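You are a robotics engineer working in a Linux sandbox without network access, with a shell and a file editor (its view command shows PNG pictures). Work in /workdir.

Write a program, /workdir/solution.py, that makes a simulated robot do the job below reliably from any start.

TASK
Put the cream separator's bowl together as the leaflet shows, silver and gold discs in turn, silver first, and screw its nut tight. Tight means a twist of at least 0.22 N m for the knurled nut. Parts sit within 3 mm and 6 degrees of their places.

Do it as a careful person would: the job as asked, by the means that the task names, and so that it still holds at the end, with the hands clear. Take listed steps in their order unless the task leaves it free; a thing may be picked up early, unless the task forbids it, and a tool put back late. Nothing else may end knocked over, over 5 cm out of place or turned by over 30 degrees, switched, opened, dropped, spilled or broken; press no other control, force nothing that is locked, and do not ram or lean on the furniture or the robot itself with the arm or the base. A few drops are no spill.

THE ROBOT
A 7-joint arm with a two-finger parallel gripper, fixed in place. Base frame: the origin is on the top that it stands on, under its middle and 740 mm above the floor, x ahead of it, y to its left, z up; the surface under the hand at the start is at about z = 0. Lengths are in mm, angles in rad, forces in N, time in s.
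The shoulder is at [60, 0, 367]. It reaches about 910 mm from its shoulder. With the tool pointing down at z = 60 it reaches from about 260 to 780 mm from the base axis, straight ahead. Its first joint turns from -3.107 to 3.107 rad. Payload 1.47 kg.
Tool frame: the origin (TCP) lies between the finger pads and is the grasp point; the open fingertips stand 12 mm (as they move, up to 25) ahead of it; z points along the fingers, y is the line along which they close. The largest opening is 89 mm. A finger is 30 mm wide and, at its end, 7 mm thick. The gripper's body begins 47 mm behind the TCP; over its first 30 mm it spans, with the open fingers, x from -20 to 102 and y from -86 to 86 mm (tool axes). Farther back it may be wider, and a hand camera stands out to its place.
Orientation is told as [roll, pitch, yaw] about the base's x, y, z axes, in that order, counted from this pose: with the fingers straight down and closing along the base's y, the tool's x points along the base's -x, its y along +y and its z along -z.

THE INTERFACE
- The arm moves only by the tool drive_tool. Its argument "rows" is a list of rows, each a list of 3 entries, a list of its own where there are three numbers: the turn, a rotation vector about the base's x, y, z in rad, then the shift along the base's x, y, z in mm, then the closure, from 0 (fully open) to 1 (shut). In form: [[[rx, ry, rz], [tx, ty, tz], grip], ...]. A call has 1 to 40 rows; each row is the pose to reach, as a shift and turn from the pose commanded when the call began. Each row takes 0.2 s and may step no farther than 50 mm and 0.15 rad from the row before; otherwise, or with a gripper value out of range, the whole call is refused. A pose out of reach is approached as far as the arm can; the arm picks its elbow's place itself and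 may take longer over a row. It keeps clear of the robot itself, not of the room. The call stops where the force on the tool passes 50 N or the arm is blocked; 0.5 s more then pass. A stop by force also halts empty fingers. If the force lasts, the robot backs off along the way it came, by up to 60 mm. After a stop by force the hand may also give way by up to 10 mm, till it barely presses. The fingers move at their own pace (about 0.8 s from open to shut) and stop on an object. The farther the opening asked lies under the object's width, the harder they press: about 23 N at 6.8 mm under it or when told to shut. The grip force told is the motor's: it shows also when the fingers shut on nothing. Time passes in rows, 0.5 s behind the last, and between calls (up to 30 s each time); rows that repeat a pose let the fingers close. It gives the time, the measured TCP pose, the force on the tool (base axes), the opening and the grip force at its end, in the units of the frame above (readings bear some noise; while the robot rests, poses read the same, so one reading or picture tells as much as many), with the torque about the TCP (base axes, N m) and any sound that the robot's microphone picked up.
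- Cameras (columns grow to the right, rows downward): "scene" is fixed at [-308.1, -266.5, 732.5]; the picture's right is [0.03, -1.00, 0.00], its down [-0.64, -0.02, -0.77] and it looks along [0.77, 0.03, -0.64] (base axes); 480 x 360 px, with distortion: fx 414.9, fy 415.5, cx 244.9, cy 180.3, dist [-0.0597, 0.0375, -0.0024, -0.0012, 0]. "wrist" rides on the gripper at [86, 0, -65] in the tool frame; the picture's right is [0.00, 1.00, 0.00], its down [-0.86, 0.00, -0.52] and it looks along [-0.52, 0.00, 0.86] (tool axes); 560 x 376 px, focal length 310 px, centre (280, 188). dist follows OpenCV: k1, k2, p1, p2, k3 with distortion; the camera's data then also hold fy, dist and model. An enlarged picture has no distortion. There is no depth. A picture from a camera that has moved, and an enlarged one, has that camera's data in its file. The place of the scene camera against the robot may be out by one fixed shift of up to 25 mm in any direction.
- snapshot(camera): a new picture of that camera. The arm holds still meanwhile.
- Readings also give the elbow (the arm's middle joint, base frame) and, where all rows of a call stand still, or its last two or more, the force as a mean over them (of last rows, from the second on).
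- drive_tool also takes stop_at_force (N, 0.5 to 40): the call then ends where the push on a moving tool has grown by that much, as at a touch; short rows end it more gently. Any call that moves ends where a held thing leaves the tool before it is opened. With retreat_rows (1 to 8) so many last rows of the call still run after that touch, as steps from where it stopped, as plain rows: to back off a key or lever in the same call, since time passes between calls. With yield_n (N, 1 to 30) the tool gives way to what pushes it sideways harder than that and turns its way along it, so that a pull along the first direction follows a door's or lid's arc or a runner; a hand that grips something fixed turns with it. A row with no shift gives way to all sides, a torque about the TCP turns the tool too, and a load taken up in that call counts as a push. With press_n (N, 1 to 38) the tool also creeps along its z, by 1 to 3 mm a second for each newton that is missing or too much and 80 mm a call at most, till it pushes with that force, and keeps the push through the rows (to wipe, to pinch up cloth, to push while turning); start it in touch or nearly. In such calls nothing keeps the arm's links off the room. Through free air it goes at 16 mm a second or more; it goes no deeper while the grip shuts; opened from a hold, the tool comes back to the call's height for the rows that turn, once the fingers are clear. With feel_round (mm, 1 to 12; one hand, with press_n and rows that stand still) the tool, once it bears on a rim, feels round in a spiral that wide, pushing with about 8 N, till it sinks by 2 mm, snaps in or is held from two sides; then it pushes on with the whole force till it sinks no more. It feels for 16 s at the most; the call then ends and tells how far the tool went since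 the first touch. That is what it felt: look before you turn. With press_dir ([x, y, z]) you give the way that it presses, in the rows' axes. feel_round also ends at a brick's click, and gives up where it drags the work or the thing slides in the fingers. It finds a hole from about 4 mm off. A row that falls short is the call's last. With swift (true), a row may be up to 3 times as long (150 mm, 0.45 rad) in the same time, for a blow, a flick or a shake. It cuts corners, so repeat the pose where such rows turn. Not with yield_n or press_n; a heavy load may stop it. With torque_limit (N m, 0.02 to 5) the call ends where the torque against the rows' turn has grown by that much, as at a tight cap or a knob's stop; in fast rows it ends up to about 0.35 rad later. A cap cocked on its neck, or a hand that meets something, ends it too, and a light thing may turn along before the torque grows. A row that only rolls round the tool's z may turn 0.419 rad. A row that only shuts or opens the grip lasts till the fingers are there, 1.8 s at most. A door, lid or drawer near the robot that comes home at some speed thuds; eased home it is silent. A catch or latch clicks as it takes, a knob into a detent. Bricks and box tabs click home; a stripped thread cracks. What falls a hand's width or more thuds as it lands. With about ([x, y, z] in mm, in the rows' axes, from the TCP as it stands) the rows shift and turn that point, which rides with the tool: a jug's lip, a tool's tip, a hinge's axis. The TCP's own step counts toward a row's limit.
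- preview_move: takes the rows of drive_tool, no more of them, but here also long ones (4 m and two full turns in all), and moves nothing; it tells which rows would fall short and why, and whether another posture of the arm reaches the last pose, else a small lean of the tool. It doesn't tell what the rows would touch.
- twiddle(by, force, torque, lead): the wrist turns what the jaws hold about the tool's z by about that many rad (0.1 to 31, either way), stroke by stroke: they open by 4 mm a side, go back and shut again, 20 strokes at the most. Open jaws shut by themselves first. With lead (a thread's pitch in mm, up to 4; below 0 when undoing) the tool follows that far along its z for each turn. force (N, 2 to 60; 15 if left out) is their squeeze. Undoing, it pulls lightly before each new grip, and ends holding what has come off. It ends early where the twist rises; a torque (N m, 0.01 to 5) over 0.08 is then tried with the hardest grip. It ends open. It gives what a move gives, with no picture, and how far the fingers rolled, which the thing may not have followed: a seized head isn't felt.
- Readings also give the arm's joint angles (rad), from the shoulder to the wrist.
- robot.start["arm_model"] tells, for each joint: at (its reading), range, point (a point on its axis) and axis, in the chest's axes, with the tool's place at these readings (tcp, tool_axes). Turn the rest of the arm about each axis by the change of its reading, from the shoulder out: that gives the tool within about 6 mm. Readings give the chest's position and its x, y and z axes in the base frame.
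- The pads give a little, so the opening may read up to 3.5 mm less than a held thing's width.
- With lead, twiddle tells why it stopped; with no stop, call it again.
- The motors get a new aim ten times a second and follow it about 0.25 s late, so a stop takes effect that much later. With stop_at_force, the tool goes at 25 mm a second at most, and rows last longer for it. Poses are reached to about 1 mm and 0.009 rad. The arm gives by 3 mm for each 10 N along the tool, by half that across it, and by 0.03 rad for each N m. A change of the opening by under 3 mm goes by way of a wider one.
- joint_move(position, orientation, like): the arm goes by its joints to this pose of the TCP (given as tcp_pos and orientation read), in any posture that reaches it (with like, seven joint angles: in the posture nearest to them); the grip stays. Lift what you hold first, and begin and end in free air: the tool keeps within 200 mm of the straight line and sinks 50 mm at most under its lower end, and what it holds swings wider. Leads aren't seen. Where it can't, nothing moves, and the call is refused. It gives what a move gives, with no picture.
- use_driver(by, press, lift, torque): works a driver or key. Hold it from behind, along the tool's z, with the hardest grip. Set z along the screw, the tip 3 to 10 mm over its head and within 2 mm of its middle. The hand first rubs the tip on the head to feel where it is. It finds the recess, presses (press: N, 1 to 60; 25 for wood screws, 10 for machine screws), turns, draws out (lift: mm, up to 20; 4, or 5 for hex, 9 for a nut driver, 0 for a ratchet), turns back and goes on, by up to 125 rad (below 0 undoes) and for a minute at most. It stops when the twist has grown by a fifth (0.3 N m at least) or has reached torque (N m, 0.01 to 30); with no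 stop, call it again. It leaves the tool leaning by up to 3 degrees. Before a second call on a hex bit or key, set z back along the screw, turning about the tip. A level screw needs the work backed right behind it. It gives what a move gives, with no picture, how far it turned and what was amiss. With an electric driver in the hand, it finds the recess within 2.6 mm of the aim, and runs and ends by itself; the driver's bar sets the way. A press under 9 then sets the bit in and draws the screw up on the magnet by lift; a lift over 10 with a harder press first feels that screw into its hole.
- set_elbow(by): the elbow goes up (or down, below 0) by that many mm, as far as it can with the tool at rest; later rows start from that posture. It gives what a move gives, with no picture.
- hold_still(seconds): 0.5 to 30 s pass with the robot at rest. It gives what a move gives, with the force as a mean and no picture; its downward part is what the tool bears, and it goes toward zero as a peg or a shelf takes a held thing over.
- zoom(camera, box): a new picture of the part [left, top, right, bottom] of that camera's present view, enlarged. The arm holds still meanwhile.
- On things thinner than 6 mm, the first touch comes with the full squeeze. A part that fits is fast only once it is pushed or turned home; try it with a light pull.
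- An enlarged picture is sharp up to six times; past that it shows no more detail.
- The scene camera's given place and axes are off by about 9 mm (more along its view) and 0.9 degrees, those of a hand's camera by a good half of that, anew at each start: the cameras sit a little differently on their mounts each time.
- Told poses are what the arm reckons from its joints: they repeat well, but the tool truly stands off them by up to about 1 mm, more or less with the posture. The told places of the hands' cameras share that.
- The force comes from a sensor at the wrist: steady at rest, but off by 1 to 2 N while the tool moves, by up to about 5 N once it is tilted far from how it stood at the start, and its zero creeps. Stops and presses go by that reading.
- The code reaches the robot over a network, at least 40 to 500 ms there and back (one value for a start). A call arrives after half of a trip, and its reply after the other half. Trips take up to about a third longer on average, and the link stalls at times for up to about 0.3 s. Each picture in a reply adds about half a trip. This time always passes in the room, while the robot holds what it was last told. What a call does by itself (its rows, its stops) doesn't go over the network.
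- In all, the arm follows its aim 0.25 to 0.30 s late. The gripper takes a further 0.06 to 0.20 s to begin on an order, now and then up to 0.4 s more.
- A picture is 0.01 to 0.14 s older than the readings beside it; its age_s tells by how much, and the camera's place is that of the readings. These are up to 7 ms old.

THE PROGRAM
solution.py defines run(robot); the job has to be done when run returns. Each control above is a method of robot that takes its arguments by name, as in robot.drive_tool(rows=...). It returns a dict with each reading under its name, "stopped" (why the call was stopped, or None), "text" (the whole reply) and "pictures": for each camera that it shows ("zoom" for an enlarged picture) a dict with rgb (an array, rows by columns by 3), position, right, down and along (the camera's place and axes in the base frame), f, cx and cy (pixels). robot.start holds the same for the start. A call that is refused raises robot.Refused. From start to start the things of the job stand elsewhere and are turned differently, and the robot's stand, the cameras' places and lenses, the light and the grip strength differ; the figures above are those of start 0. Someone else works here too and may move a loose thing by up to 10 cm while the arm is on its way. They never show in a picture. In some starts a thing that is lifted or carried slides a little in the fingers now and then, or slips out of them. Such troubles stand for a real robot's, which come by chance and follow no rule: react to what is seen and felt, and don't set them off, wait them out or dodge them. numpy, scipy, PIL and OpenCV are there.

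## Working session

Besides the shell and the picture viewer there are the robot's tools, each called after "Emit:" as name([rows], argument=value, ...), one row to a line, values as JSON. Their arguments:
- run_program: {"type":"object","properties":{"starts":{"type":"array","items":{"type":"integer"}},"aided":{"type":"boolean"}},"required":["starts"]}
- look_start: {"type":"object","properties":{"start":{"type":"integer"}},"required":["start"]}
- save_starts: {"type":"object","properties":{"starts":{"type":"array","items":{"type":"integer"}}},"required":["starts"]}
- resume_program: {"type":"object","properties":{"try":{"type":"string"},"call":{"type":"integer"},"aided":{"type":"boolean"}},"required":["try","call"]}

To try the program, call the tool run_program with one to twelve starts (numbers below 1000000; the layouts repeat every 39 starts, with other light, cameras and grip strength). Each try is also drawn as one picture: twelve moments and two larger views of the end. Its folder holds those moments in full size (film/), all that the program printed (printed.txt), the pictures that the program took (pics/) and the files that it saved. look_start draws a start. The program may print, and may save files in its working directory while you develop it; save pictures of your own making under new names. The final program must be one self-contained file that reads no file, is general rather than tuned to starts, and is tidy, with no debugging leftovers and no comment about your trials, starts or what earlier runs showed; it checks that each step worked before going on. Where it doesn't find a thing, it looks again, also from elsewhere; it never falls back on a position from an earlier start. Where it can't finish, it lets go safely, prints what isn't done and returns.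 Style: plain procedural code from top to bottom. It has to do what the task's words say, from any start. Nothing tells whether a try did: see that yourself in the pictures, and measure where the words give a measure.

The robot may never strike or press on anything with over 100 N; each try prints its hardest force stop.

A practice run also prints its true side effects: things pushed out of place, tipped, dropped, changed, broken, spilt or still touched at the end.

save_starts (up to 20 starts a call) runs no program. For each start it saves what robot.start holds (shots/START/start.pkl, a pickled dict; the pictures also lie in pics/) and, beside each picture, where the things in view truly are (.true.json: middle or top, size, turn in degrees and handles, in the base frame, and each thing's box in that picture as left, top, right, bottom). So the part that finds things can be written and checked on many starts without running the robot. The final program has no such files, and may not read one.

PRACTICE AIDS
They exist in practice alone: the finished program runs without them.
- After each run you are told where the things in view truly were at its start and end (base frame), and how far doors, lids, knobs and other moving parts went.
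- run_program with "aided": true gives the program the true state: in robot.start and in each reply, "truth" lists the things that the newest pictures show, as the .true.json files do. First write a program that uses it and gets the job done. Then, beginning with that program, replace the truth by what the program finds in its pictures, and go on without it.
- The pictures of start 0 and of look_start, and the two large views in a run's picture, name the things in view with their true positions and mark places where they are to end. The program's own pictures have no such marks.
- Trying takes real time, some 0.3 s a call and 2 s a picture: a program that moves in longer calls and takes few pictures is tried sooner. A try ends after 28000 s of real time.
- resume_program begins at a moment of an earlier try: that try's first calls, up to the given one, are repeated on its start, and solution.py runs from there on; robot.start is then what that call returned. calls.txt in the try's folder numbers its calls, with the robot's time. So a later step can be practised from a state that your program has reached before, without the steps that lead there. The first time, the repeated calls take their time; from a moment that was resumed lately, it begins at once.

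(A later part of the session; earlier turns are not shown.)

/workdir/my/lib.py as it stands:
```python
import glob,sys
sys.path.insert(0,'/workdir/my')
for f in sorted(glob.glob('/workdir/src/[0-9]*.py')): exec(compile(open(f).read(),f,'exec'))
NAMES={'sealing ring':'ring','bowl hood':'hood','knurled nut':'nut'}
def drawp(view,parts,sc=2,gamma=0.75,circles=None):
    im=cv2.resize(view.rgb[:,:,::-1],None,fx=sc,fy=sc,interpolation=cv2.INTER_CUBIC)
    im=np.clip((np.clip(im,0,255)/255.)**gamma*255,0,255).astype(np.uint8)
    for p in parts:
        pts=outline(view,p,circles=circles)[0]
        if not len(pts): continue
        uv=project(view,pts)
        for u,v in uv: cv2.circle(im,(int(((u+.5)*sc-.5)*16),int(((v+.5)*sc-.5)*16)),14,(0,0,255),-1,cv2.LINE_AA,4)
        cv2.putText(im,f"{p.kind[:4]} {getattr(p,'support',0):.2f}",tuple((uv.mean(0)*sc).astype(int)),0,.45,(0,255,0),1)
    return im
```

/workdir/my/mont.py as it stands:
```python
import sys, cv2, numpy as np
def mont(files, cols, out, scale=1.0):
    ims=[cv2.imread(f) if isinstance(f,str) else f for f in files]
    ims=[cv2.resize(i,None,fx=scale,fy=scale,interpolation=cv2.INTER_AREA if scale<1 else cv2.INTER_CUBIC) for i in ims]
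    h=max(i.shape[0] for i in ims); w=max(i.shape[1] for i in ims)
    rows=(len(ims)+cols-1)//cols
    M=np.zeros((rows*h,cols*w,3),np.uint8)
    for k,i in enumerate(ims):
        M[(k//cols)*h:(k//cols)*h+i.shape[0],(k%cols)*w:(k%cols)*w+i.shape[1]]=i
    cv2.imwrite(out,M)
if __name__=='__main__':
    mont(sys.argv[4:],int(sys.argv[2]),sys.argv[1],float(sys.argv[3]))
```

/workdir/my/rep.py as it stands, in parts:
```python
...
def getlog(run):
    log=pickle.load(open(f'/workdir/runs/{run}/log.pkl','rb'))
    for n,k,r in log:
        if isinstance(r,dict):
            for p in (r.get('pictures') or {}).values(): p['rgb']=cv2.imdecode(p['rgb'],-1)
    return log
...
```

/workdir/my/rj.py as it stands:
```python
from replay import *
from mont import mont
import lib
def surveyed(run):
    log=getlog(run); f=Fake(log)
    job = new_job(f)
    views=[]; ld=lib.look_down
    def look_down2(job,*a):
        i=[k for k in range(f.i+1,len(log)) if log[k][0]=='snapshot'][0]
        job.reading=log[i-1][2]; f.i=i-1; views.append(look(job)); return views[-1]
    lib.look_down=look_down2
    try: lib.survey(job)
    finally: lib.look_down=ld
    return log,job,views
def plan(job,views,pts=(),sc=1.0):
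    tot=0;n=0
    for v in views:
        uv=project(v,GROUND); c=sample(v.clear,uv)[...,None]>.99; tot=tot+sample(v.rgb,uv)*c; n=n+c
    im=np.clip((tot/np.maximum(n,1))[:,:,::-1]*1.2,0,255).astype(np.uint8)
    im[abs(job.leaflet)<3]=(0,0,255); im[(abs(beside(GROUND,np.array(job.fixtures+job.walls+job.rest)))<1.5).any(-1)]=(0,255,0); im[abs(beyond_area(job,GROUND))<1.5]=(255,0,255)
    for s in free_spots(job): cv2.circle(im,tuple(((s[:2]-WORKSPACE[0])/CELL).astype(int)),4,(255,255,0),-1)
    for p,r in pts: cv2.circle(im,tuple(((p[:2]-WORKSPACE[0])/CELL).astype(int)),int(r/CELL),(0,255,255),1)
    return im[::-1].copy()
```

Emit:
run_program(starts=[130,132,123,128,135,136,137,138,139,140,141,142])

```text
start 130: the program ran to its end; ended at 864 s after 384 calls; force stops 0; side effects: none; picture: runs/028_start130/film.png
truly, at the start (base frame, mm): silver disc middle [273.0, 597.0, 32.0], turned -110.0 degrees; gold disc middle [209.0, 668.0, 32.0], turned -110.0 degrees; silver disc middle [178.0, 583.0, 32.0], turned -110.0 degrees; gold disc middle [368.0, 610.0, 32.0], turned -110.0 degrees; silver disc middle [307.0, 441.0, 32.0], turned -110.0 degrees; gold disc middle [304.0, 681.0, 32.0], turned -110.0 degrees; silver disc middle [147.0, 499.0, 32.0], turned -110.0 degrees; gold disc middle [243.0, 512.0, 32.0], turned -110.0 degrees; silver disc middle [212.0, 427.0, 32.0], turned -110.0 degrees; gold disc middle [338.0, 525.0, 32.0], turned -110.0 degrees; sealing ring middle [431.0, 277.0, 14.0], turned -93.0 degrees; distributor middle [342.0, 152.0, 31.0], turned -122.0 degrees; necked disc middle [391.0, -5.0, 17.0], turned 41.0 degrees; bowl hood middle [324.0, 278.0, 41.0], turned -93.0 degrees; knurled nut middle [469.0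, 543.0, 7.0], turned 88.0 degrees; drying board middle [258.0, 554.0, 22.0], turned -110.0 degrees
truly, at the end (base frame, mm): sealing ring middle [220.0, 240.0, 35.0], turned -63.0 degrees; bowl hood middle [219.0, 240.0, 77.0], turned -93.0 degrees; knurled nut middle [220.0, 240.0, 125.0], turned 91.0 degrees; ring rest middle [432.0, 277.0, 6.0], turned -93.0 degrees; drying board middle [258.0, 554.0, 22.0], turned -110.0 degrees; separator leaflet middle [599.0, 380.0, 133.0], turned -90.0 degrees
[382] The bowl is together and its nut is tight.

start 132: the program ran to its end; ended at 693 s after 308 calls; force stops 0; side effects: none; picture: runs/028_start132/film.png
truly, at the start (base frame, mm): silver disc middle [169.0, 695.0, 32.0], turned -80.0 degrees; gold disc middle [78.0, 725.0, 32.0], turned -80.0 degrees; silver disc middle [93.0, 636.0, 32.0], turned -80.0 degrees; gold disc middle [245.0, 754.0, 32.0], turned -80.0 degrees; silver disc middle [276.0, 577.0, 32.0], turned -80.0 degrees; gold disc middle [154.0, 784.0, 32.0], turned -80.0 degrees; silver disc middle [109.0, 548.0, 32.0], turned -80.0 degrees; gold disc middle [185.0, 607.0, 32.0], turned -80.0 degrees; silver disc middle [200.0, 518.0, 32.0], turned -80.0 degrees; gold disc middle [261.0, 666.0, 32.0], turned -80.0 degrees; sealing ring middle [445.0, 380.0, 14.0], turned -90.0 degrees; distributor middle [328.0, 185.0, 31.0], turned -109.0 degrees; necked disc middle [334.0, 326.0, 17.0], turned 74.0 degrees; bowl hood middle [279.0, 45.0, 41.0], turned -29.0 degrees; knurled nut middle [225.0, 153.0, 7.0], turned 55.0 degrees; ring rest middle [445.0, 380.0, 6.0], turned -90.0 degrees
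truly, at the end (base frame, mm): sealing ring middle [221.0, 340.0, 35.0], turned -40.0 degrees; bowl hood middle [220.0, 340.0, 77.0], turned -15.0 degrees; knurled nut middle [220.0, 340.0, 125.0], turned 78.0 degrees; ring rest middle [444.0, 379.0, 6.0], turned -90.0 degrees; drying board middle [177.0, 651.0, 22.0], turned -80.0 degrees; separator leaflet middle [604.0, 463.0, 133.0], turned -91.0 degrees
[306] The bowl is together and its nut is tight.

start 123: the program ran to its end; ended at 662 s after 308 calls; force stops 0; side effects: none; picture: runs/028_start123/film.png
truly, at the start (base frame, mm): silver disc middle [415.0, 40.0, 32.0], turned -47.0 degrees; gold disc middle [323.0, 14.0, 32.0], turned -47.0 degrees; silver disc middle [385.0, -51.0, 32.0], turned -47.0 degrees; gold disc middle [446.0, 131.0, 32.0], turned -47.0 degrees; silver disc middle [570.0, 0.0, 32.0], turned -47.0 degrees; gold disc middle [354.0, 105.0, 32.0], turned -47.0 degrees; silver disc middle [446.0, -116.0, 32.0], turned -47.0 degrees; gold disc middle [477.0, -25.0, 32.0], turned -47.0 degrees; silver disc middle [539.0, -91.0, 32.0], turned -47.0 degrees; gold disc middle [508.0, 66.0, 32.0], turned -47.0 degrees; sealing ring middle [718.0, -88.0, 14.0], turned -45.0 degrees; distributor middle [772.0, -254.0, 31.0], turned -142.0 degrees; necked disc middle [712.0, -384.0, 17.0], turned 117.0 degrees; bowl hood middle [635.0, -167.0, 41.0], turned -60.0 degrees; knurled nut middle [317.0, -289.0, 7.0], turned 55.0 degrees; drying board middle [446.0, 7.0, 22.0], turned -47.0 degrees
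truly, at the end (base frame, mm): sealing ring middle [587.0, -276.0, 35.0], turned -76.0 degrees; bowl hood middle [586.0, -275.0, 77.0], turned -71.0 degrees; knurled nut middle [587.0, -276.0, 125.0], turned 84.0 degrees; ring rest middle [717.0, -89.0, 6.0], turned -45.0 degrees; drying board middle [446.0, 7.0, 22.0], turned -47.0 degrees; separator leaflet middle [756.0, 91.0, 133.0], turned -45.0 degrees
[306] The bowl is together and its nut is tight.

start 128: the program ran to its end; ended at 713 s after 323 calls; force stops 0; side effects: none; picture: runs/028_start128/film.png
truly, at the start (base frame, mm): silver disc middle [242.0, 669.0, 32.0], turned -99.0 degrees; gold disc middle [165.0, 727.0, 32.0], turned -99.0 degrees; silver disc middle [150.0, 638.0, 32.0], turned -99.0 degrees; gold disc middle [333.0, 700.0, 32.0], turned -99.0 degrees; silver disc middle [304.0, 522.0, 32.0], turned -99.0 degrees; gold disc middle [256.0, 758.0, 32.0], turned -99.0 degrees; silver disc middle [136.0, 549.0, 32.0], turned -99.0 degrees; gold disc middle [227.0, 580.0, 32.0], turned -99.0 degrees; silver disc middle [212.0, 491.0, 32.0], turned -99.0 degrees; gold disc middle [318.0, 611.0, 32.0], turned -99.0 degrees; sealing ring middle [445.0, 380.0, 14.0], turned -90.0 degrees; distributor middle [444.0, 259.0, 31.0], turned -89.0 degrees; necked disc middle [369.0, 152.0, 17.0], turned -65.0 degrees; bowl hood middle [326.0, 309.0, 41.0], turned 20.0 degrees; knurled nut middle [446.0, 536.0, 7.0], turned 42.0 degrees; drying board middle [234.0, 624.0, 22.0], turned -99.0 degrees
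truly, at the end (base frame, mm): sealing ring middle [221.0, 340.0, 35.0], turned -50.0 degrees; bowl hood middle [220.0, 341.0, 77.0], turned 42.0 degrees; knurled nut middle [220.0, 340.0, 125.0], turned 50.0 degrees; ring rest middle [444.0, 380.0, 6.0], turned -90.0 degrees; drying board middle [234.0, 624.0, 22.0], turned -99.0 degrees
[321] The bowl is together and its nut is tight.

start 135: the program ran to its end; ended at 753 s after 300 calls; force stops 0; side effects: none; picture: runs/028_start135/film.png
truly, at the start (base frame, mm): silver disc middle [190.0, 695.0, 32.0], turned -75.0 degrees; gold disc middle [96.0, 716.0, 32.0], turned -75.0 degrees; silver disc middle [120.0, 629.0, 32.0], turned -75.0 degrees; gold disc middle [260.0, 761.0, 32.0], turned -75.0 degrees; silver disc middle [308.0, 588.0, 32.0], turned -75.0 degrees; gold disc middle [166.0, 782.0, 32.0], turned -75.0 degrees; silver disc middle [144.0, 543.0, 32.0], turned -75.0 degrees; gold disc middle [214.0, 609.0, 32.0], turned -75.0 degrees; silver disc middle [238.0, 522.0, 32.0], turned -75.0 degrees; gold disc middle [284.0, 675.0, 32.0], turned -75.0 degrees; sealing ring middle [445.0, 380.0, 14.0], turned -90.0 degrees; distributor middle [279.0, 208.0, 31.0], turned 131.0 degrees; necked disc middle [430.0, 85.0, 17.0], turned 162.0 degrees; bowl hood middle [324.0, 316.0, 41.0], turned -116.0 degrees; knurled nut middle [436.0, 475.0, 7.0], turned 18.0 degrees; drying board middle [202.0, 652.0, 22.0], turned -75.0 degrees
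truly, at the end (base frame, mm): sealing ring middle [220.0, 340.0, 35.0], turned -40.0 degrees; bowl hood middle [221.0, 340.0, 77.0], turned -112.0 degrees; knurled nut middle [220.0, 340.0, 125.0], turned 18.0 degrees; ring rest middle [445.0, 380.0, 6.0], turned -90.0 degrees; drying board middle [202.0, 652.0, 22.0], turned -75.0 degrees; separator leaflet middle [599.0, 480.0, 133.0], turned -90.0 degrees
[298] The bowl is together and its nut is tight.

start 136: the program ran to its end; ended at 657 s after 300 calls; force stops 0; side effects: none; picture: runs/028_start136/film.png
truly, at the start (base frame, mm): silver disc middle [405.0, 616.0, 32.0], turned -149.0 degrees; gold disc middle [401.0, 712.0, 32.0], turned -149.0 degrees; silver disc middle [323.0, 666.0, 32.0], turned -149.0 degrees; gold disc middle [487.0, 566.0, 32.0], turned -149.0 degrees; silver disc middle [332.0, 474.0, 32.0], turned -149.0 degrees; gold disc middle [483.0, 662.0, 32.0], turned -149.0 degrees; silver disc middle [246.0, 620.0, 32.0], turned -149.0 degrees; gold disc middle [328.0, 570.0, 32.0], turned -149.0 degrees; silver disc middle [250.0, 524.0, 32.0], turned -149.0 degrees; gold disc middle [410.0, 520.0, 32.0], turned -149.0 degrees; sealing ring middle [411.0, 287.0, 14.0], turned -139.0 degrees; distributor middle [276.0, 102.0, 31.0], turned -59.0 degrees; necked disc middle [110.0, 280.0, 17.0], turned -70.0 degrees; bowl hood middle [280.0, 323.0, 41.0], turned -140.0 degrees; knurled nut middle [178.0, 179.0, 7.0], turned 39.0 degrees; separator leaflet middle [574.0, 212.0, 133.0], turned -135.0 degrees
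truly, at the end (base frame, mm): sealing ring middle [183.0, 368.0, 35.0], turned -66.0 degrees; bowl hood middle [183.0, 368.0, 77.0], turned -115.0 degrees; knurled nut middle [184.0, 368.0, 125.0], turned 109.0 degrees; ring rest middle [412.0, 286.0, 6.0], turned -138.0 degrees; drying board middle [367.0, 593.0, 22.0], turned -149.0 degrees; separator leaflet middle [574.0, 212.0, 133.0], turned -135.0 degrees
[298] The bowl is together and its nut is tight.

start 137: the program ran to its end; ended at 599 s after 302 calls; force stops 0; side effects: none; picture: runs/028_start137/film.png
truly, at the start (base frame, mm): silver disc middle [365.0, -66.0, 32.0], turned -49.0 degrees; gold disc middle [272.0, -87.0, 32.0], turned -49.0 degrees; silver disc middle [330.0, -155.0, 32.0], turned -49.0 degrees; gold disc middle [400.0, 24.0, 32.0], turned -49.0 degrees; silver disc middle [518.0, -112.0, 32.0], turned -49.0 degrees; gold disc middle [306.0, 2.0, 32.0], turned -49.0 degrees; silver disc middle [389.0, -224.0, 32.0], turned -49.0 degrees; gold disc middle [424.0, -134.0, 32.0], turned -49.0 degrees; silver disc middle [483.0, -202.0, 32.0], turned -49.0 degrees; gold disc middle [459.0, -44.0, 32.0], turned -49.0 degrees; sealing ring middle [682.0, -124.0, 14.0], turned -45.0 degrees; distributor middle [825.0, -213.0, 31.0], turned -38.0 degrees; necked disc middle [759.0, -324.0, 17.0], turned 83.0 degrees; bowl hood middle [596.0, -221.0, 41.0], turned -49.0 degrees; knurled nut middle [583.0, -435.0, 7.0], turned -38.0 degrees
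truly, at the end (base frame, mm): sealing ring middle [551.0, -311.0, 35.0], turned -75.0 degrees; bowl hood middle [551.0, -311.0, 77.0], turned -54.0 degrees; knurled nut middle [552.0, -311.0, 125.0], turned -25.0 degrees; drying board middle [395.0, -100.0, 22.0], turned -49.0 degrees; ring rest middle [682.0, -125.0, 6.0], turned -48.0 degrees; separator leaflet middle [717.0, 63.0, 133.0], turned -44.0 degrees
[300] The bowl is together and its nut is tight.

start 138: the program ran to its end; ended at 615 s after 300 calls; force stops 0; side effects: none; picture: runs/028_start138/film.png
truly, at the start (base frame, mm): silver disc middle [722.0, 120.0, 32.0], turned -166.0 degrees; gold disc middle [744.0, 213.0, 32.0], turned -166.0 degrees; silver disc middle [657.0, 191.0, 32.0], turned -166.0 degrees; gold disc middle [786.0, 49.0, 32.0], turned -166.0 degrees; silver disc middle [612.0, 4.0, 32.0], turned -166.0 degrees; gold disc middle [809.0, 142.0, 32.0], turned -166.0 degrees; silver disc middle [570.0, 169.0, 32.0], turned -166.0 degrees; gold disc middle [634.0, 98.0, 32.0], turned -166.0 degrees; silver disc middle [547.0, 75.0, 32.0], turned -166.0 degrees; gold disc middle [699.0, 26.0, 32.0], turned -166.0 degrees; sealing ring middle [405.0, -75.0, 14.0], turned -177.0 degrees; distributor middle [255.0, -70.0, 31.0], turned 27.0 degrees; necked disc middle [293.0, 82.0, 17.0], turned -65.0 degrees; bowl hood middle [428.0, 41.0, 41.0], turned -6.0 degrees; knurled nut middle [599.0, -110.0, 7.0], turned 59.0 degrees; separator leaflet middle [523.0, -259.0, 133.0], turned -180.0 degrees
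truly, at the end (base frame, mm): sealing ring middle [390.0, 130.0, 35.0], turned -104.0 degrees; bowl hood middle [390.0, 130.0, 77.0], turned 19.0 degrees; knurled nut middle [390.0, 130.0, 125.0], turned 93.0 degrees; ring rest middle [405.0, -76.0, 6.0], turned -177.0 degrees; drying board middle [678.0, 109.0, 22.0], turned -166.0 degrees; separator leaflet middle [523.0, -259.0, 133.0], turned -180.0 degrees
[298] The bowl is together and its nut is tight.

start 139: the program ran to its end; ended at 770 s after 380 calls; force stops 0; side effects: none; picture: runs/028_start139/film.png
truly, at the start (base frame, mm): silver disc middle [220.0, 676.0, 32.0], turned -74.0 degrees; gold disc middle [126.0, 696.0, 32.0], turned -74.0 degrees; silver disc middle [151.0, 609.0, 32.0], turned -74.0 degrees; gold disc middle [290.0, 742.0, 32.0], turned -74.0 degrees; silver disc middle [339.0, 569.0, 32.0], turned -74.0 degrees; gold disc middle [196.0, 762.0, 32.0], turned -74.0 degrees; silver disc middle [176.0, 523.0, 32.0], turned -74.0 degrees; gold disc middle [245.0, 589.0, 32.0], turned -74.0 degrees; silver disc middle [270.0, 503.0, 32.0], turned -74.0 degrees; gold disc middle [314.0, 656.0, 32.0], turned -74.0 degrees; sealing ring middle [446.0, 363.0, 14.0], turned -87.0 degrees; distributor middle [389.0, 192.0, 31.0], turned -4.0 degrees; necked disc middle [268.0, 193.0, 17.0], turned -160.0 degrees; bowl hood middle [335.0, 355.0, 41.0], turned -100.0 degrees; knurled nut middle [458.0, 560.0, 7.0], turned -51.0 degrees; ring rest middle [446.0, 363.0, 6.0], turned -87.0 degrees
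truly, at the end (base frame, mm): sealing ring middle [220.0, 340.0, 35.0], turned -44.0 degrees; bowl hood middle [220.0, 339.0, 77.0], turned -80.0 degrees; knurled nut middle [220.0, 340.0, 125.0], turned -50.0 degrees; ring rest middle [447.0, 363.0, 6.0], turned -86.0 degrees; drying board middle [233.0, 633.0, 22.0], turned -74.0 degrees; separator leaflet middle [607.0, 453.0, 133.0], turned -90.0 degrees
[378] The bowl is together and its nut is tight.

start 140: the program ran to its end; ended at 603 s after 305 calls; force stops 0; side effects: none; picture: runs/028_start140/film.png
truly, at the start (base frame, mm): silver disc middle [347.0, 1.0, 32.0], turned -43.0 degrees; gold disc middle [257.0, -30.0, 32.0], turned -43.0 degrees; silver disc middle [322.0, -92.0, 32.0], turned -43.0 degrees; gold disc middle [372.0, 94.0, 32.0], turned -43.0 degrees; silver disc middle [504.0, -29.0, 32.0], turned -43.0 degrees; gold disc middle [282.0, 62.0, 32.0], turned -43.0 degrees; silver disc middle [388.0, -153.0, 32.0], turned -43.0 degrees; gold disc middle [413.0, -60.0, 32.0], turned -43.0 degrees; silver disc middle [479.0, -122.0, 32.0], turned -43.0 degrees; gold disc middle [438.0, 33.0, 32.0], turned -43.0 degrees; sealing ring middle [630.0, -169.0, 14.0], turned -53.0 degrees; distributor middle [818.0, -320.0, 31.0], turned 106.0 degrees; necked disc middle [686.0, -385.0, 17.0], turned 64.0 degrees; bowl hood middle [264.0, -305.0, 41.0], turned -75.0 degrees; knurled nut middle [501.0, 91.0, 7.0], turned 33.0 degrees; separator leaflet middle [696.0, 85.0, 133.0], turned -45.0 degrees
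truly, at the end (base frame, mm): sealing ring middle [516.0, -276.0, 35.0], turned -76.0 degrees; bowl hood middle [516.0, -275.0, 77.0], turned -19.0 degrees; knurled nut middle [516.0, -276.0, 125.0], turned 152.0 degrees; ring rest middle [630.0, -170.0, 6.0], turned -52.0 degrees; drying board middle [380.0, -30.0, 22.0], turned -43.0 degrees; separator leaflet middle [696.0, 85.0, 133.0], turned -45.0 degrees
[303] The bowl is together and its nut is tight.

start 141: the program ran to its end; ended at 747 s after 354 calls; force stops 0; side effects: none; picture: runs/028_start141/film.png
truly, at the start (base frame, mm): silver disc middle [540.0, 413.0, 32.0], turned -130.0 degrees; gold disc middle [504.0, 503.0, 32.0], turned -130.0 degrees; silver disc middle [446.0, 434.0, 32.0], turned -130.0 degrees; gold disc middle [634.0, 393.0, 32.0], turned -130.0 degrees; silver disc middle [518.0, 255.0, 32.0], turned -130.0 degrees; gold disc middle [598.0, 482.0, 32.0], turned -130.0 degrees; silver disc middle [388.0, 365.0, 32.0], turned -130.0 degrees; gold disc middle [482.0, 344.0, 32.0], turned -130.0 degrees; silver disc middle [424.0, 276.0, 32.0], turned -130.0 degrees; gold disc middle [576.0, 324.0, 32.0], turned -130.0 degrees; sealing ring middle [502.0, 44.0, 14.0], turned -135.0 degrees; distributor middle [237.0, 20.0, 31.0], turned -5.0 degrees; necked disc middle [295.0, -137.0, 17.0], turned -129.0 degrees; bowl hood middle [412.0, 99.0, 41.0], turned -138.0 degrees; knurled nut middle [759.0, 249.0, 7.0], turned -137.0 degrees
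truly, at the end (base frame, mm): sealing ring middle [325.0, 155.0, 35.0], turned -79.0 degrees; bowl hood middle [325.0, 156.0, 77.0], turned -116.0 degrees; knurled nut middle [325.0, 156.0, 125.0], turned -82.0 degrees; ring rest middle [503.0, 43.0, 6.0], turned -134.0 degrees
[353] The bowl is together and its nut is tight.

start 142: the program ran to its end; ended at 684 s after 305 calls; force stops 0; side effects: none; picture: runs/028_start142/film.png
truly, at the start (base frame, mm): silver disc middle [323.0, -61.0, 32.0], turned -31.0 degrees; gold disc middle [241.0, -110.0, 32.0], turned -31.0 degrees; silver disc middle [317.0, -157.0, 32.0], turned -31.0 degrees; gold disc middle [329.0, 35.0, 32.0], turned -31.0 degrees; silver disc middle [483.0, -59.0, 32.0], turned -31.0 degrees; gold disc middle [246.0, -14.0, 32.0], turned -31.0 degrees; silver disc middle [394.0, -204.0, 32.0], turned -31.0 degrees; gold disc middle [400.0, -108.0, 32.0], turned -31.0 degrees; silver disc middle [477.0, -155.0, 32.0], turned -31.0 degrees; gold disc middle [406.0, -12.0, 32.0], turned -31.0 degrees; sealing ring middle [664.0, -159.0, 14.0], turned -48.0 degrees; distributor middle [684.0, -313.0, 31.0], turned -149.0 degrees; necked disc middle [832.0, -243.0, 17.0], turned -108.0 degrees; bowl hood middle [743.0, -394.0, 41.0], turned -87.0 degrees; knurled nut middle [575.0, -2.0, 7.0], turned 133.0 degrees; separator leaflet middle [721.0, 62.0, 133.0], turned -46.0 degrees
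truly, at the end (base frame, mm): sealing ring middle [552.0, -311.0, 35.0], turned -77.0 degrees; bowl hood middle [551.0, -312.0, 77.0], turned -39.0 degrees; knurled nut middle [552.0, -311.0, 125.0], turned 114.0 degrees; ring rest middle [664.0, -159.0, 6.0], turned -48.0 degrees; drying board middle [362.0, -85.0, 22.0], turned -31.0 degrees; separator leaflet middle [721.0, 62.0, 133.0], turned -46.0 degrees
[303] The bowl is together and its nut is tight.
```

```bash
cd /workdir/my; python sumr.py 028 | cut -c1-150
```

```text
== 028_start123 [10] mount [ 4.3  2.8  5.2 -7.1 -6.3 -7.8] base [ 585.4 -276.8   -0. ] 15 [ 0.  -0.  -0.5 -0.  -0.  
   [32] pick distributor at [ 770.1 -255.3    0. ] cost 0.9 depth
   [46]    reached 46.9 of 39.5 F [-1.0, 0.4, 0.3] w 21.8 stopped in row 5: the force on
   [49]    held moved [-3.3 -0.3  3.8] tilt [0.001 0.009 0.   ] 0.81
   [286] pick nut at [ 315.3 -289.7    0. ] cost 1.9 depth 0.0 gr
   [299]    nut on [586.5, -274.1, 156.2] [ 585.5 -277.1  128.2] [1.0, -0.2, 4.7] 32.6 
   OK
== 028_start128 [10] mount [-0.1 -1.7  3.9  0.6  4.9  0.3] base [221.  340.6  -0. ] 15 [-0.  -1.5  0.3 -0.9 -2.5  0.
   [241] pick necked disc at [369.3 151.6   0. ] cost 2.2 depth 0
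   [243]    close [0. 0. 0.] 0.00 shown 1.00
   [252]    examine necked disc [369. 152.  27.] None
   [261]    examine necked disc [401.  83.  27.] (array([403.6,  78.6,  18. ]), array([-0.01, -0.  ,  1.  ]), 0.71)
   [301] pick nut at [447.8 534.2   0. ] cost 0.2 depth 0.0 grasp
   [310]    spindle [ 0.5 -0.5  0. ] 0.28
   [314]    nut on [219.8, 339.4, 151.8] [222.2 339.5 126.1] [0.2, 0.7, 3.5] 32.4 
   OK
== 028_start130 [18] mount [-2.3 -1.5  6.6 -3.1  9.9  1.1] base [219.  241.7  -0. ] 15 [ 0.  -1.5 -0.3  0.2  0.4  0.
   [41] pick distributor at [342.5 153.9   0. ] cost 2.7 depth 0.
   [48] LEFT distributor [196. 245. 142.] 0.0 stopped in row 7: the held thing left the tool; the commanded pose is now the measured one
   [56]    examine distributor [219. 242.  87.] (array([234.8, 252.6,  69. ]), array([ 0.18, -0.31, -0.93]), 0.48)
   [64]    examine distributor [319. 172.  32.] (array([329.4, 164.9,  32.8]), array([-0., -0.,  1.]), 0.63)
   [70]    examine distributor [-113.  244.   32.] None
   [76]    examine distributor [278. 256.  32.] None
   [90]    examine distributor [-94. 407.  32.] (array([-122.2,  443.5,   31.5]), array([ 0.08,  0.64, -0.76]), 0.24)
   [92]    aim [-80. 195.   0.] 234.6
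   [95]    aim [-123. -162.   32.] 68.1
   [95]    aim [-123. -162.   32.] 68.1
   [95]    aim [-123. -162.   32.] 69.1
   [95]    examine distributor [-123. -162.   32.] None
   [105]    examine distributor [486. 127.  32.] None
   [114]    examine distributor [340. 162.  32.] (array([329.7, 164.9,  33.2]), array([-0., -0.,  1.]), 0.71)
   [362] pick nut at [470.  542.7   0. ] cost 1.4 depth 0.0 grasp
   [371]    spindle [ 0.8 -0.9  0. ] 0.29
   [375]    nut on [221.5, 239.2, 152.6] [220.5 240.9 126.7] [-0.8, -4.4, 4.9] 34.0 
   OK
== 028_start132 [18] mount [-1.1  0.8 -8.4 -1.6 -6.3  3.7] base [221.4 338.2  -0. ] 15 [ 0.  -3.3 -2.3  2.1 -1.  -0.
   [59] pick silver disc at [201.5 516.7  24.2] cost 4.0 depth 0.
   [74]    seat [-0.3  0.9  5.3] tilt [-0.002  0.01 ] 0.76
   [286] pick nut at [224.6 150.9   0. ] cost 18.7 depth 0.0 grasp (9, 0, 5.5, 0.0) z [ 0.  0. -1.]
   [299]    nut on [218.1, 339.2, 152.7] [220.1 337.9 127.8] [-5.1, 0.7, 5.6] 32.3 
   OK
== 028_start135 [10] mount [ 1.6 -3.3 -1.8  0.3  2.1  0.7] base [220.4 340.7  -0. ] 15 [-0.   0.2 -0.1 -0.5  0.6 -0.
   [33] pick distributor at [280.1 209.1   0. ] cost 2.8 depth 0.
   [41]    held moved [-3.3 -0.1  6.6] tilt [-0.042 -0.003 -0.031] 0.61
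   [278] pick nut at [436.4 475.7   0. ] cost 0.2 depth 0.0 grasp
   [291]    nut on [219.1, 339.8, 153.4] [221.2 340.5 128.3] [-3.5, 2.4, 5.1] 33.5 
   OK
== 028_start136 [10] mount [-2.8 -3.6 12.1 10.3 -3.4 -8.1] base [183.2 368.    0. ] 15 [ 0.  -0.7  0.  -0.2 -0.   0.
   [278] pick nut at [177.2 179.    0. ] cost 30.4 depth 0.0 grasp (9, 0, 5.5, 0.0) z [ 0.  0. -1.]
   [287]    spindle [-0.4 -1.1  0. ] 0.30
   [291]    nut on [181.7, 366.9, 153.0] [182.9 369.1 125.6] [-4.5, 3.1, 2.6] 32.4 
   OK
== 028_start137 [12] mount [-5.4  0.4  3.1 -8.  -2.1 10.4] base [ 551.4 -310.8   -0. ] 15 [-0.  -1.5  1.4 -0.6 -0.6 
   [91] pick silver disc at [ 389.7 -223.    24.2] cost 4.5 depth
   [106]    seat [0.1 2.6 5.8] tilt [-0.022 -0.04 ] 0.81
   [110] pick gold disc at [459.6 -42.7  24.2] cost 4.0 depth 0.0
   [125]    seat [0.7 1.2 5.9] tilt [0.013 0.069] 0.77
   [280] pick nut at [ 583.4 -433.3    0. ] cost 0.2 depth 0.0 gr
   [293]    nut on [550.5, -309.0, 152.6] [ 553.  -308.8  127.5] [0.7, 2.6, 5.2] 32.4 
   OK
== 028_start138 [10] mount [-3.3 -2.3 -9.9  5.4 -2.5  9.4] base [389.8 130.1  -0. ] 15 [ 0.  -0.5 -0.3 -0.8  0.5 -0.
   [278] pick nut at [ 599.8 -112.2    0. ] cost 0.9 depth 0.0 gr
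   [287]    spindle [ 0.9 -1.   0. ] 0.28
   [291]    nut on [388.5, 128.2, 152.9] [389.5 128.7 126.1] [-4.6, -0.4, 5.0] 33.7 
   OK
== 028_start139 [10] mount [-3.5 -1.1 -2.   2.  -4.8 -0. ] base [220.3 340.2  -0. ] 15 [-0.  -1.  -0.8  1.3 -0.3 -0.
   [278] pick nut at [458.3 559.    0. ] cost 0.3 depth 0.0 grasp
   [280]    close [ 4.4  4.  -0. ] 0.05 shown 1.00
   [289]    examine nut [458. 559.  24.] None
   [299]    examine nut [457. 643.  20.] (array([457.9, 645.4,   6.1]), array([ 0.02,  0.01, -1.  ]), 0.9)
   [303] pick nut at [457.  645.9   0. ] cost 8.5 depth 0.0 grasp
   [312] set down at [380. 210.   0.] cost 1.5 z [ 0.56  0.   -0.83] axis [0.   0.04 1.  ]
   [314]    lowest 0.9 w 32.5 stopped in row 14: the force on the tool changed 
   [314] LEFT nut [381. 210.   2.] 32.5 stopped in row 14: the force on the tool changed by as much as was asked; the commanded pose now lies on the r
   [324]    examine nut [381. 210.  24.] (array([380.1, 210. ,   7.9]), array([-0.01, -0.02, -1.  ]), 0.96)
   [327] pick nut at [380.3 210.2   0. ] cost 2.2 depth 0.0 grasp
   [334] LEFT nut [215. 293. 142.] 0.0 stopped in row 10: the held thing left the tool; the commanded pose is now the measured one
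   [343]    examine nut [215. 293.  24.] None
   [351]    examine nut [295. 253.  20.] (array([296.7, 253.4,   8.8]), array([-0.  , -0.01, -1.  ]), 0.99)
   [354] pick nut at [296.9 253.8   0. ] cost 3.0 depth 0.0 grasp
   [362]    held moved [ 5.1 -0.7  0.3] tilt [-0.049  0.018  0.001] 0.68
   [367]    nut on [218.4, 337.9, 158.3] [222.9 339.5 130.8] [0.8, 1.7, 5.0] 32.5 
   [368]    pull [218.3, 335.4, 164.0] [0.0, 0.6, -0.9] 
   [371]    nut on [219.0, 341.0, 156.7] [224.1 338.5 129.3] [-1.6, 0.7, 4.6] 32.5 
   OK
== 028_start140 [16] mount [-2.2  3.7 -0.6  0.8  4.  -9.4] base [ 516.2 -275.6   -0. ] 15 [ 0.  -1.9  0.6  0.8 -0.  
   [56] pick silver disc at [ 479.3 -121.5   24.2] cost 4.0 depth
   [71]    seat [-0.3  1.3  5.1] tilt [-0.01  -0.015] 0.82
   [283] pick nut at [501.2  92.    0. ] cost 2.5 depth 0.0 grasp
   [296]    nut on [515.7, -273.0, 152.5] [ 515.4 -274.3  127.4] [1.6, 1.2, 4.1] 32.3 
   OK
== 028_start141 [14] mount [-1.5 -3.2 -5.7  4.3 -0.9 -1.5] base [325.6 155.9  -0. ] 15 [ 0.  -2.8  1.1 -0.1  0.   1.
   [283] pick nut at [758.1 249.2   0. ] cost 7.4 depth 0.0 grasp
   [292] set down at [590. 150.   0.] cost 1.0 z [ 0.2  -0.   -0.98] axis [-0.01 -0.05  1.  ]
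   [294]    lowest 0.2 w 34.0 stopped in row 13: the force on the tool changed 
   [294] LEFT nut [590. 150.   1.] 34.0 stopped in row 13: the force on the tool changed by as much as was asked; the commanded pose now lies on the r
   [303]    examine nut [590. 150.  24.] (array([589.8, 148.9,  10.2]), array([-0.02, -0.02, -1.  ]), 0.95)
   [306] pick nut at [588.9 148.8   0. ] cost 0.1 depth 0.0 grasp
   [315]    spindle [ 0.5 -0.2  0. ] 0.31
   [319]    nut on [325.3, 155.6, 151.7] [325.  155.4 125.3] [-3.6, -2.6, 4.8] 32.3 
   [323]    twiddle 28.9 [325.0, 155.2, 144.1] the arm has no room for the strokes
   [324] LEFT nut [325. 156. 117.] 33.6 None
   [334]    examine nut [326. 156. 140.] (array([324.7, 154.8, 126.5]), array([ 0.  , -0.05, -1.  ]), 0.92)
   [344]    twiddle 1.9 [325.1, 155.2, 145.2] the twist at the wrist rose to the torque asked for
   [344] LEFT nut [326. 156. 118.] 50.8 the twist at the wrist rose to the torque asked for
   [353]    examine nut [326. 156. 140.] (array([325.3, 154.8, 126.7]), array([-0.  , -0.03, -1.  ]), 0.94)
   OK
== 028_start142 [16] mount [-0.8  0.4 -7.  -1.1 -4.1 -1.2] base [ 550.9 -310.6    0. ] 15 [-0.  -0.6 -0.3  0.3 -0.4 
   [283] pick nut at [573.4  -0.8   0. ] cost 0.5 depth 0.0 grasp
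   [296]    nut on [551.4, -307.7, 153.1] [ 552.4 -308.6  126.9] [1.5, 2.5, 4.0] 32.5 
   OK
```

View /workdir/runs/028_start139/film.png

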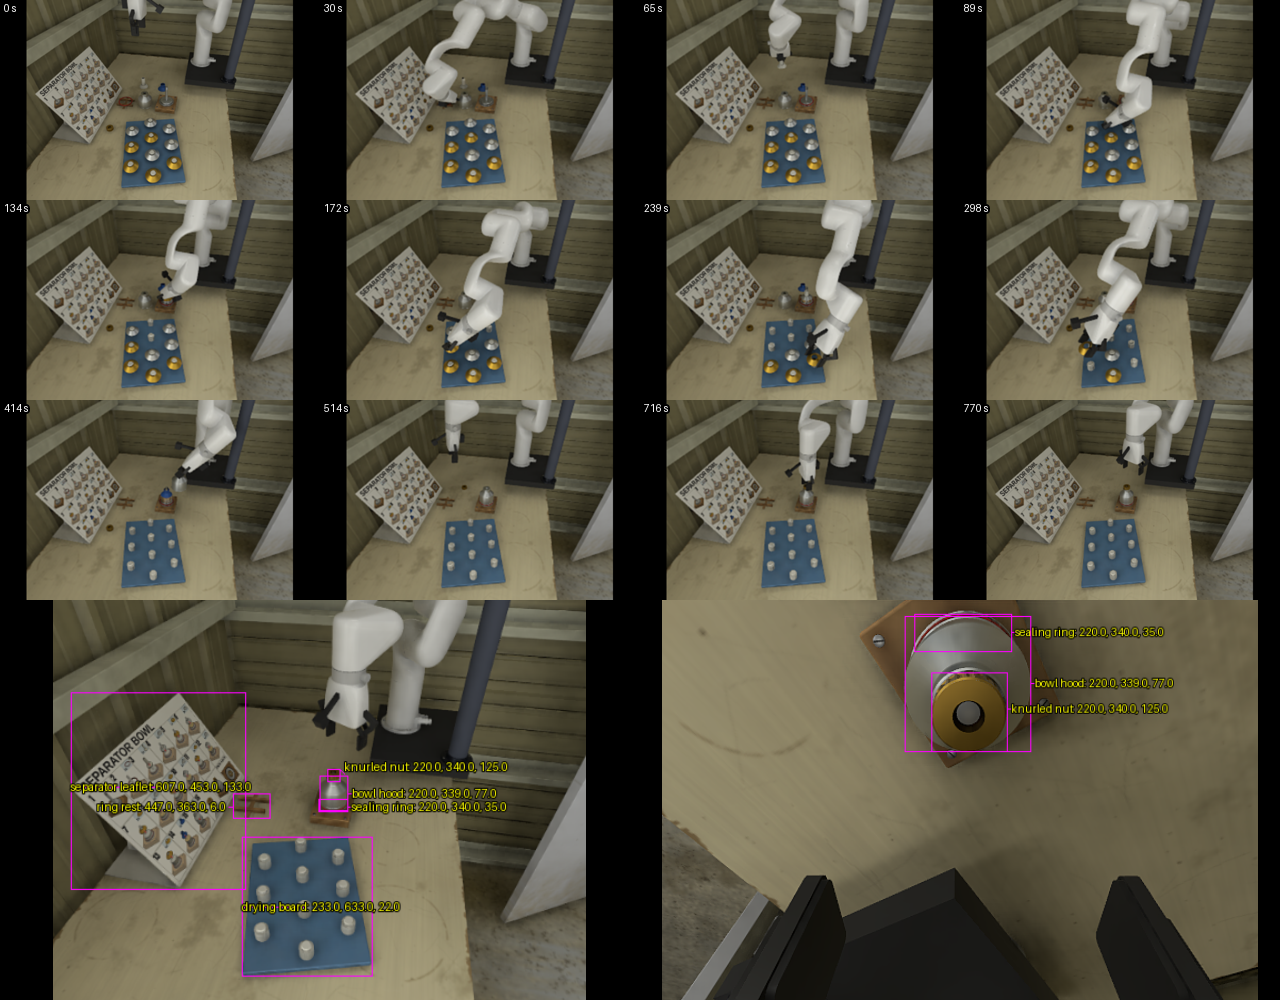

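```bash
cd /workdir; ls -t my/*.png | tail -30 | tr '\n' ' '; ls runs | head -8; ls runs/001*/pics 2>/dev/null | head -40 | tr '\n' ' '
```

```text
my/m1.png my/m2.png 003_start2
004_start2
005_start2
006_start2
007_start2
008_start0
008_start1
008_start7
```

```bash
cd /workdir; ls runs/003_start2 runs/003_start2/pics | head -40 | tr '\n' ' '; ls pics | head; cd my; cat > t33.py <<'E'
from rj import *
import glob
# the sharpest survey pictures that show much of the leaflet
best=[]
for d in sorted(glob.glob('/workdir/runs/028_*')):
    log=getlog(d.split('/')[-1])
    for i,(n,k,r) in enumerate(log):
        if n=='snapshot':
            im=np.asarray(r['pictures']['wrist']['rgb'])[...,:3].astype(np.float32)
            g=im.mean(-1); white=((im.max(-1)-im.min(-1))<18)&(g>np.percentile(g,60))
            e=np.abs(cv2.Laplacian(g,cv2.CV_32F))
            best.append(((cv2.blur(white.astype(np.float32),(15,15))*e).mean(),d,i,im))
best.sort(key=lambda b:-b[0])
seen=set(); ims=[]
for s,d,i,im in best:
    if d not in seen and len(ims)<4: seen.add(d); print(round(s,2),d,i); ims.append(cv2.resize(im[:,:,::-1],None,fx=1.3,fy=1.3,interpolation=cv2.INTER_CUBIC).clip(0,255).astype(np.uint8))
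cv2.imwrite('m1.png',np.vstack([np.hstack(ims[:2]),np.hstack(ims[2:])]))
E
python t33.py
```

```text
runs/003_start2: calls.txt film film.png pics printed.txt solution.py  runs/003_start2/pics: 000_scene.json 000_scene.png 000_wrist.json 000_wrist.png 001_zoom.json 001_zoom.png 002_zoom.json 002_zoom.png 003_zoom.json 003_zoom.png 004_zoom.json 004_zoom.png 005_zoom.json 005_zoom.png 006_zoom.json 006_zoom.png 7.28 /workdir/runs/028_start130 21
7.08 /workdir/runs/028_start139 13
5.3 /workdir/runs/028_start123 10
4.44 /workdir/runs/028_start128 13
```

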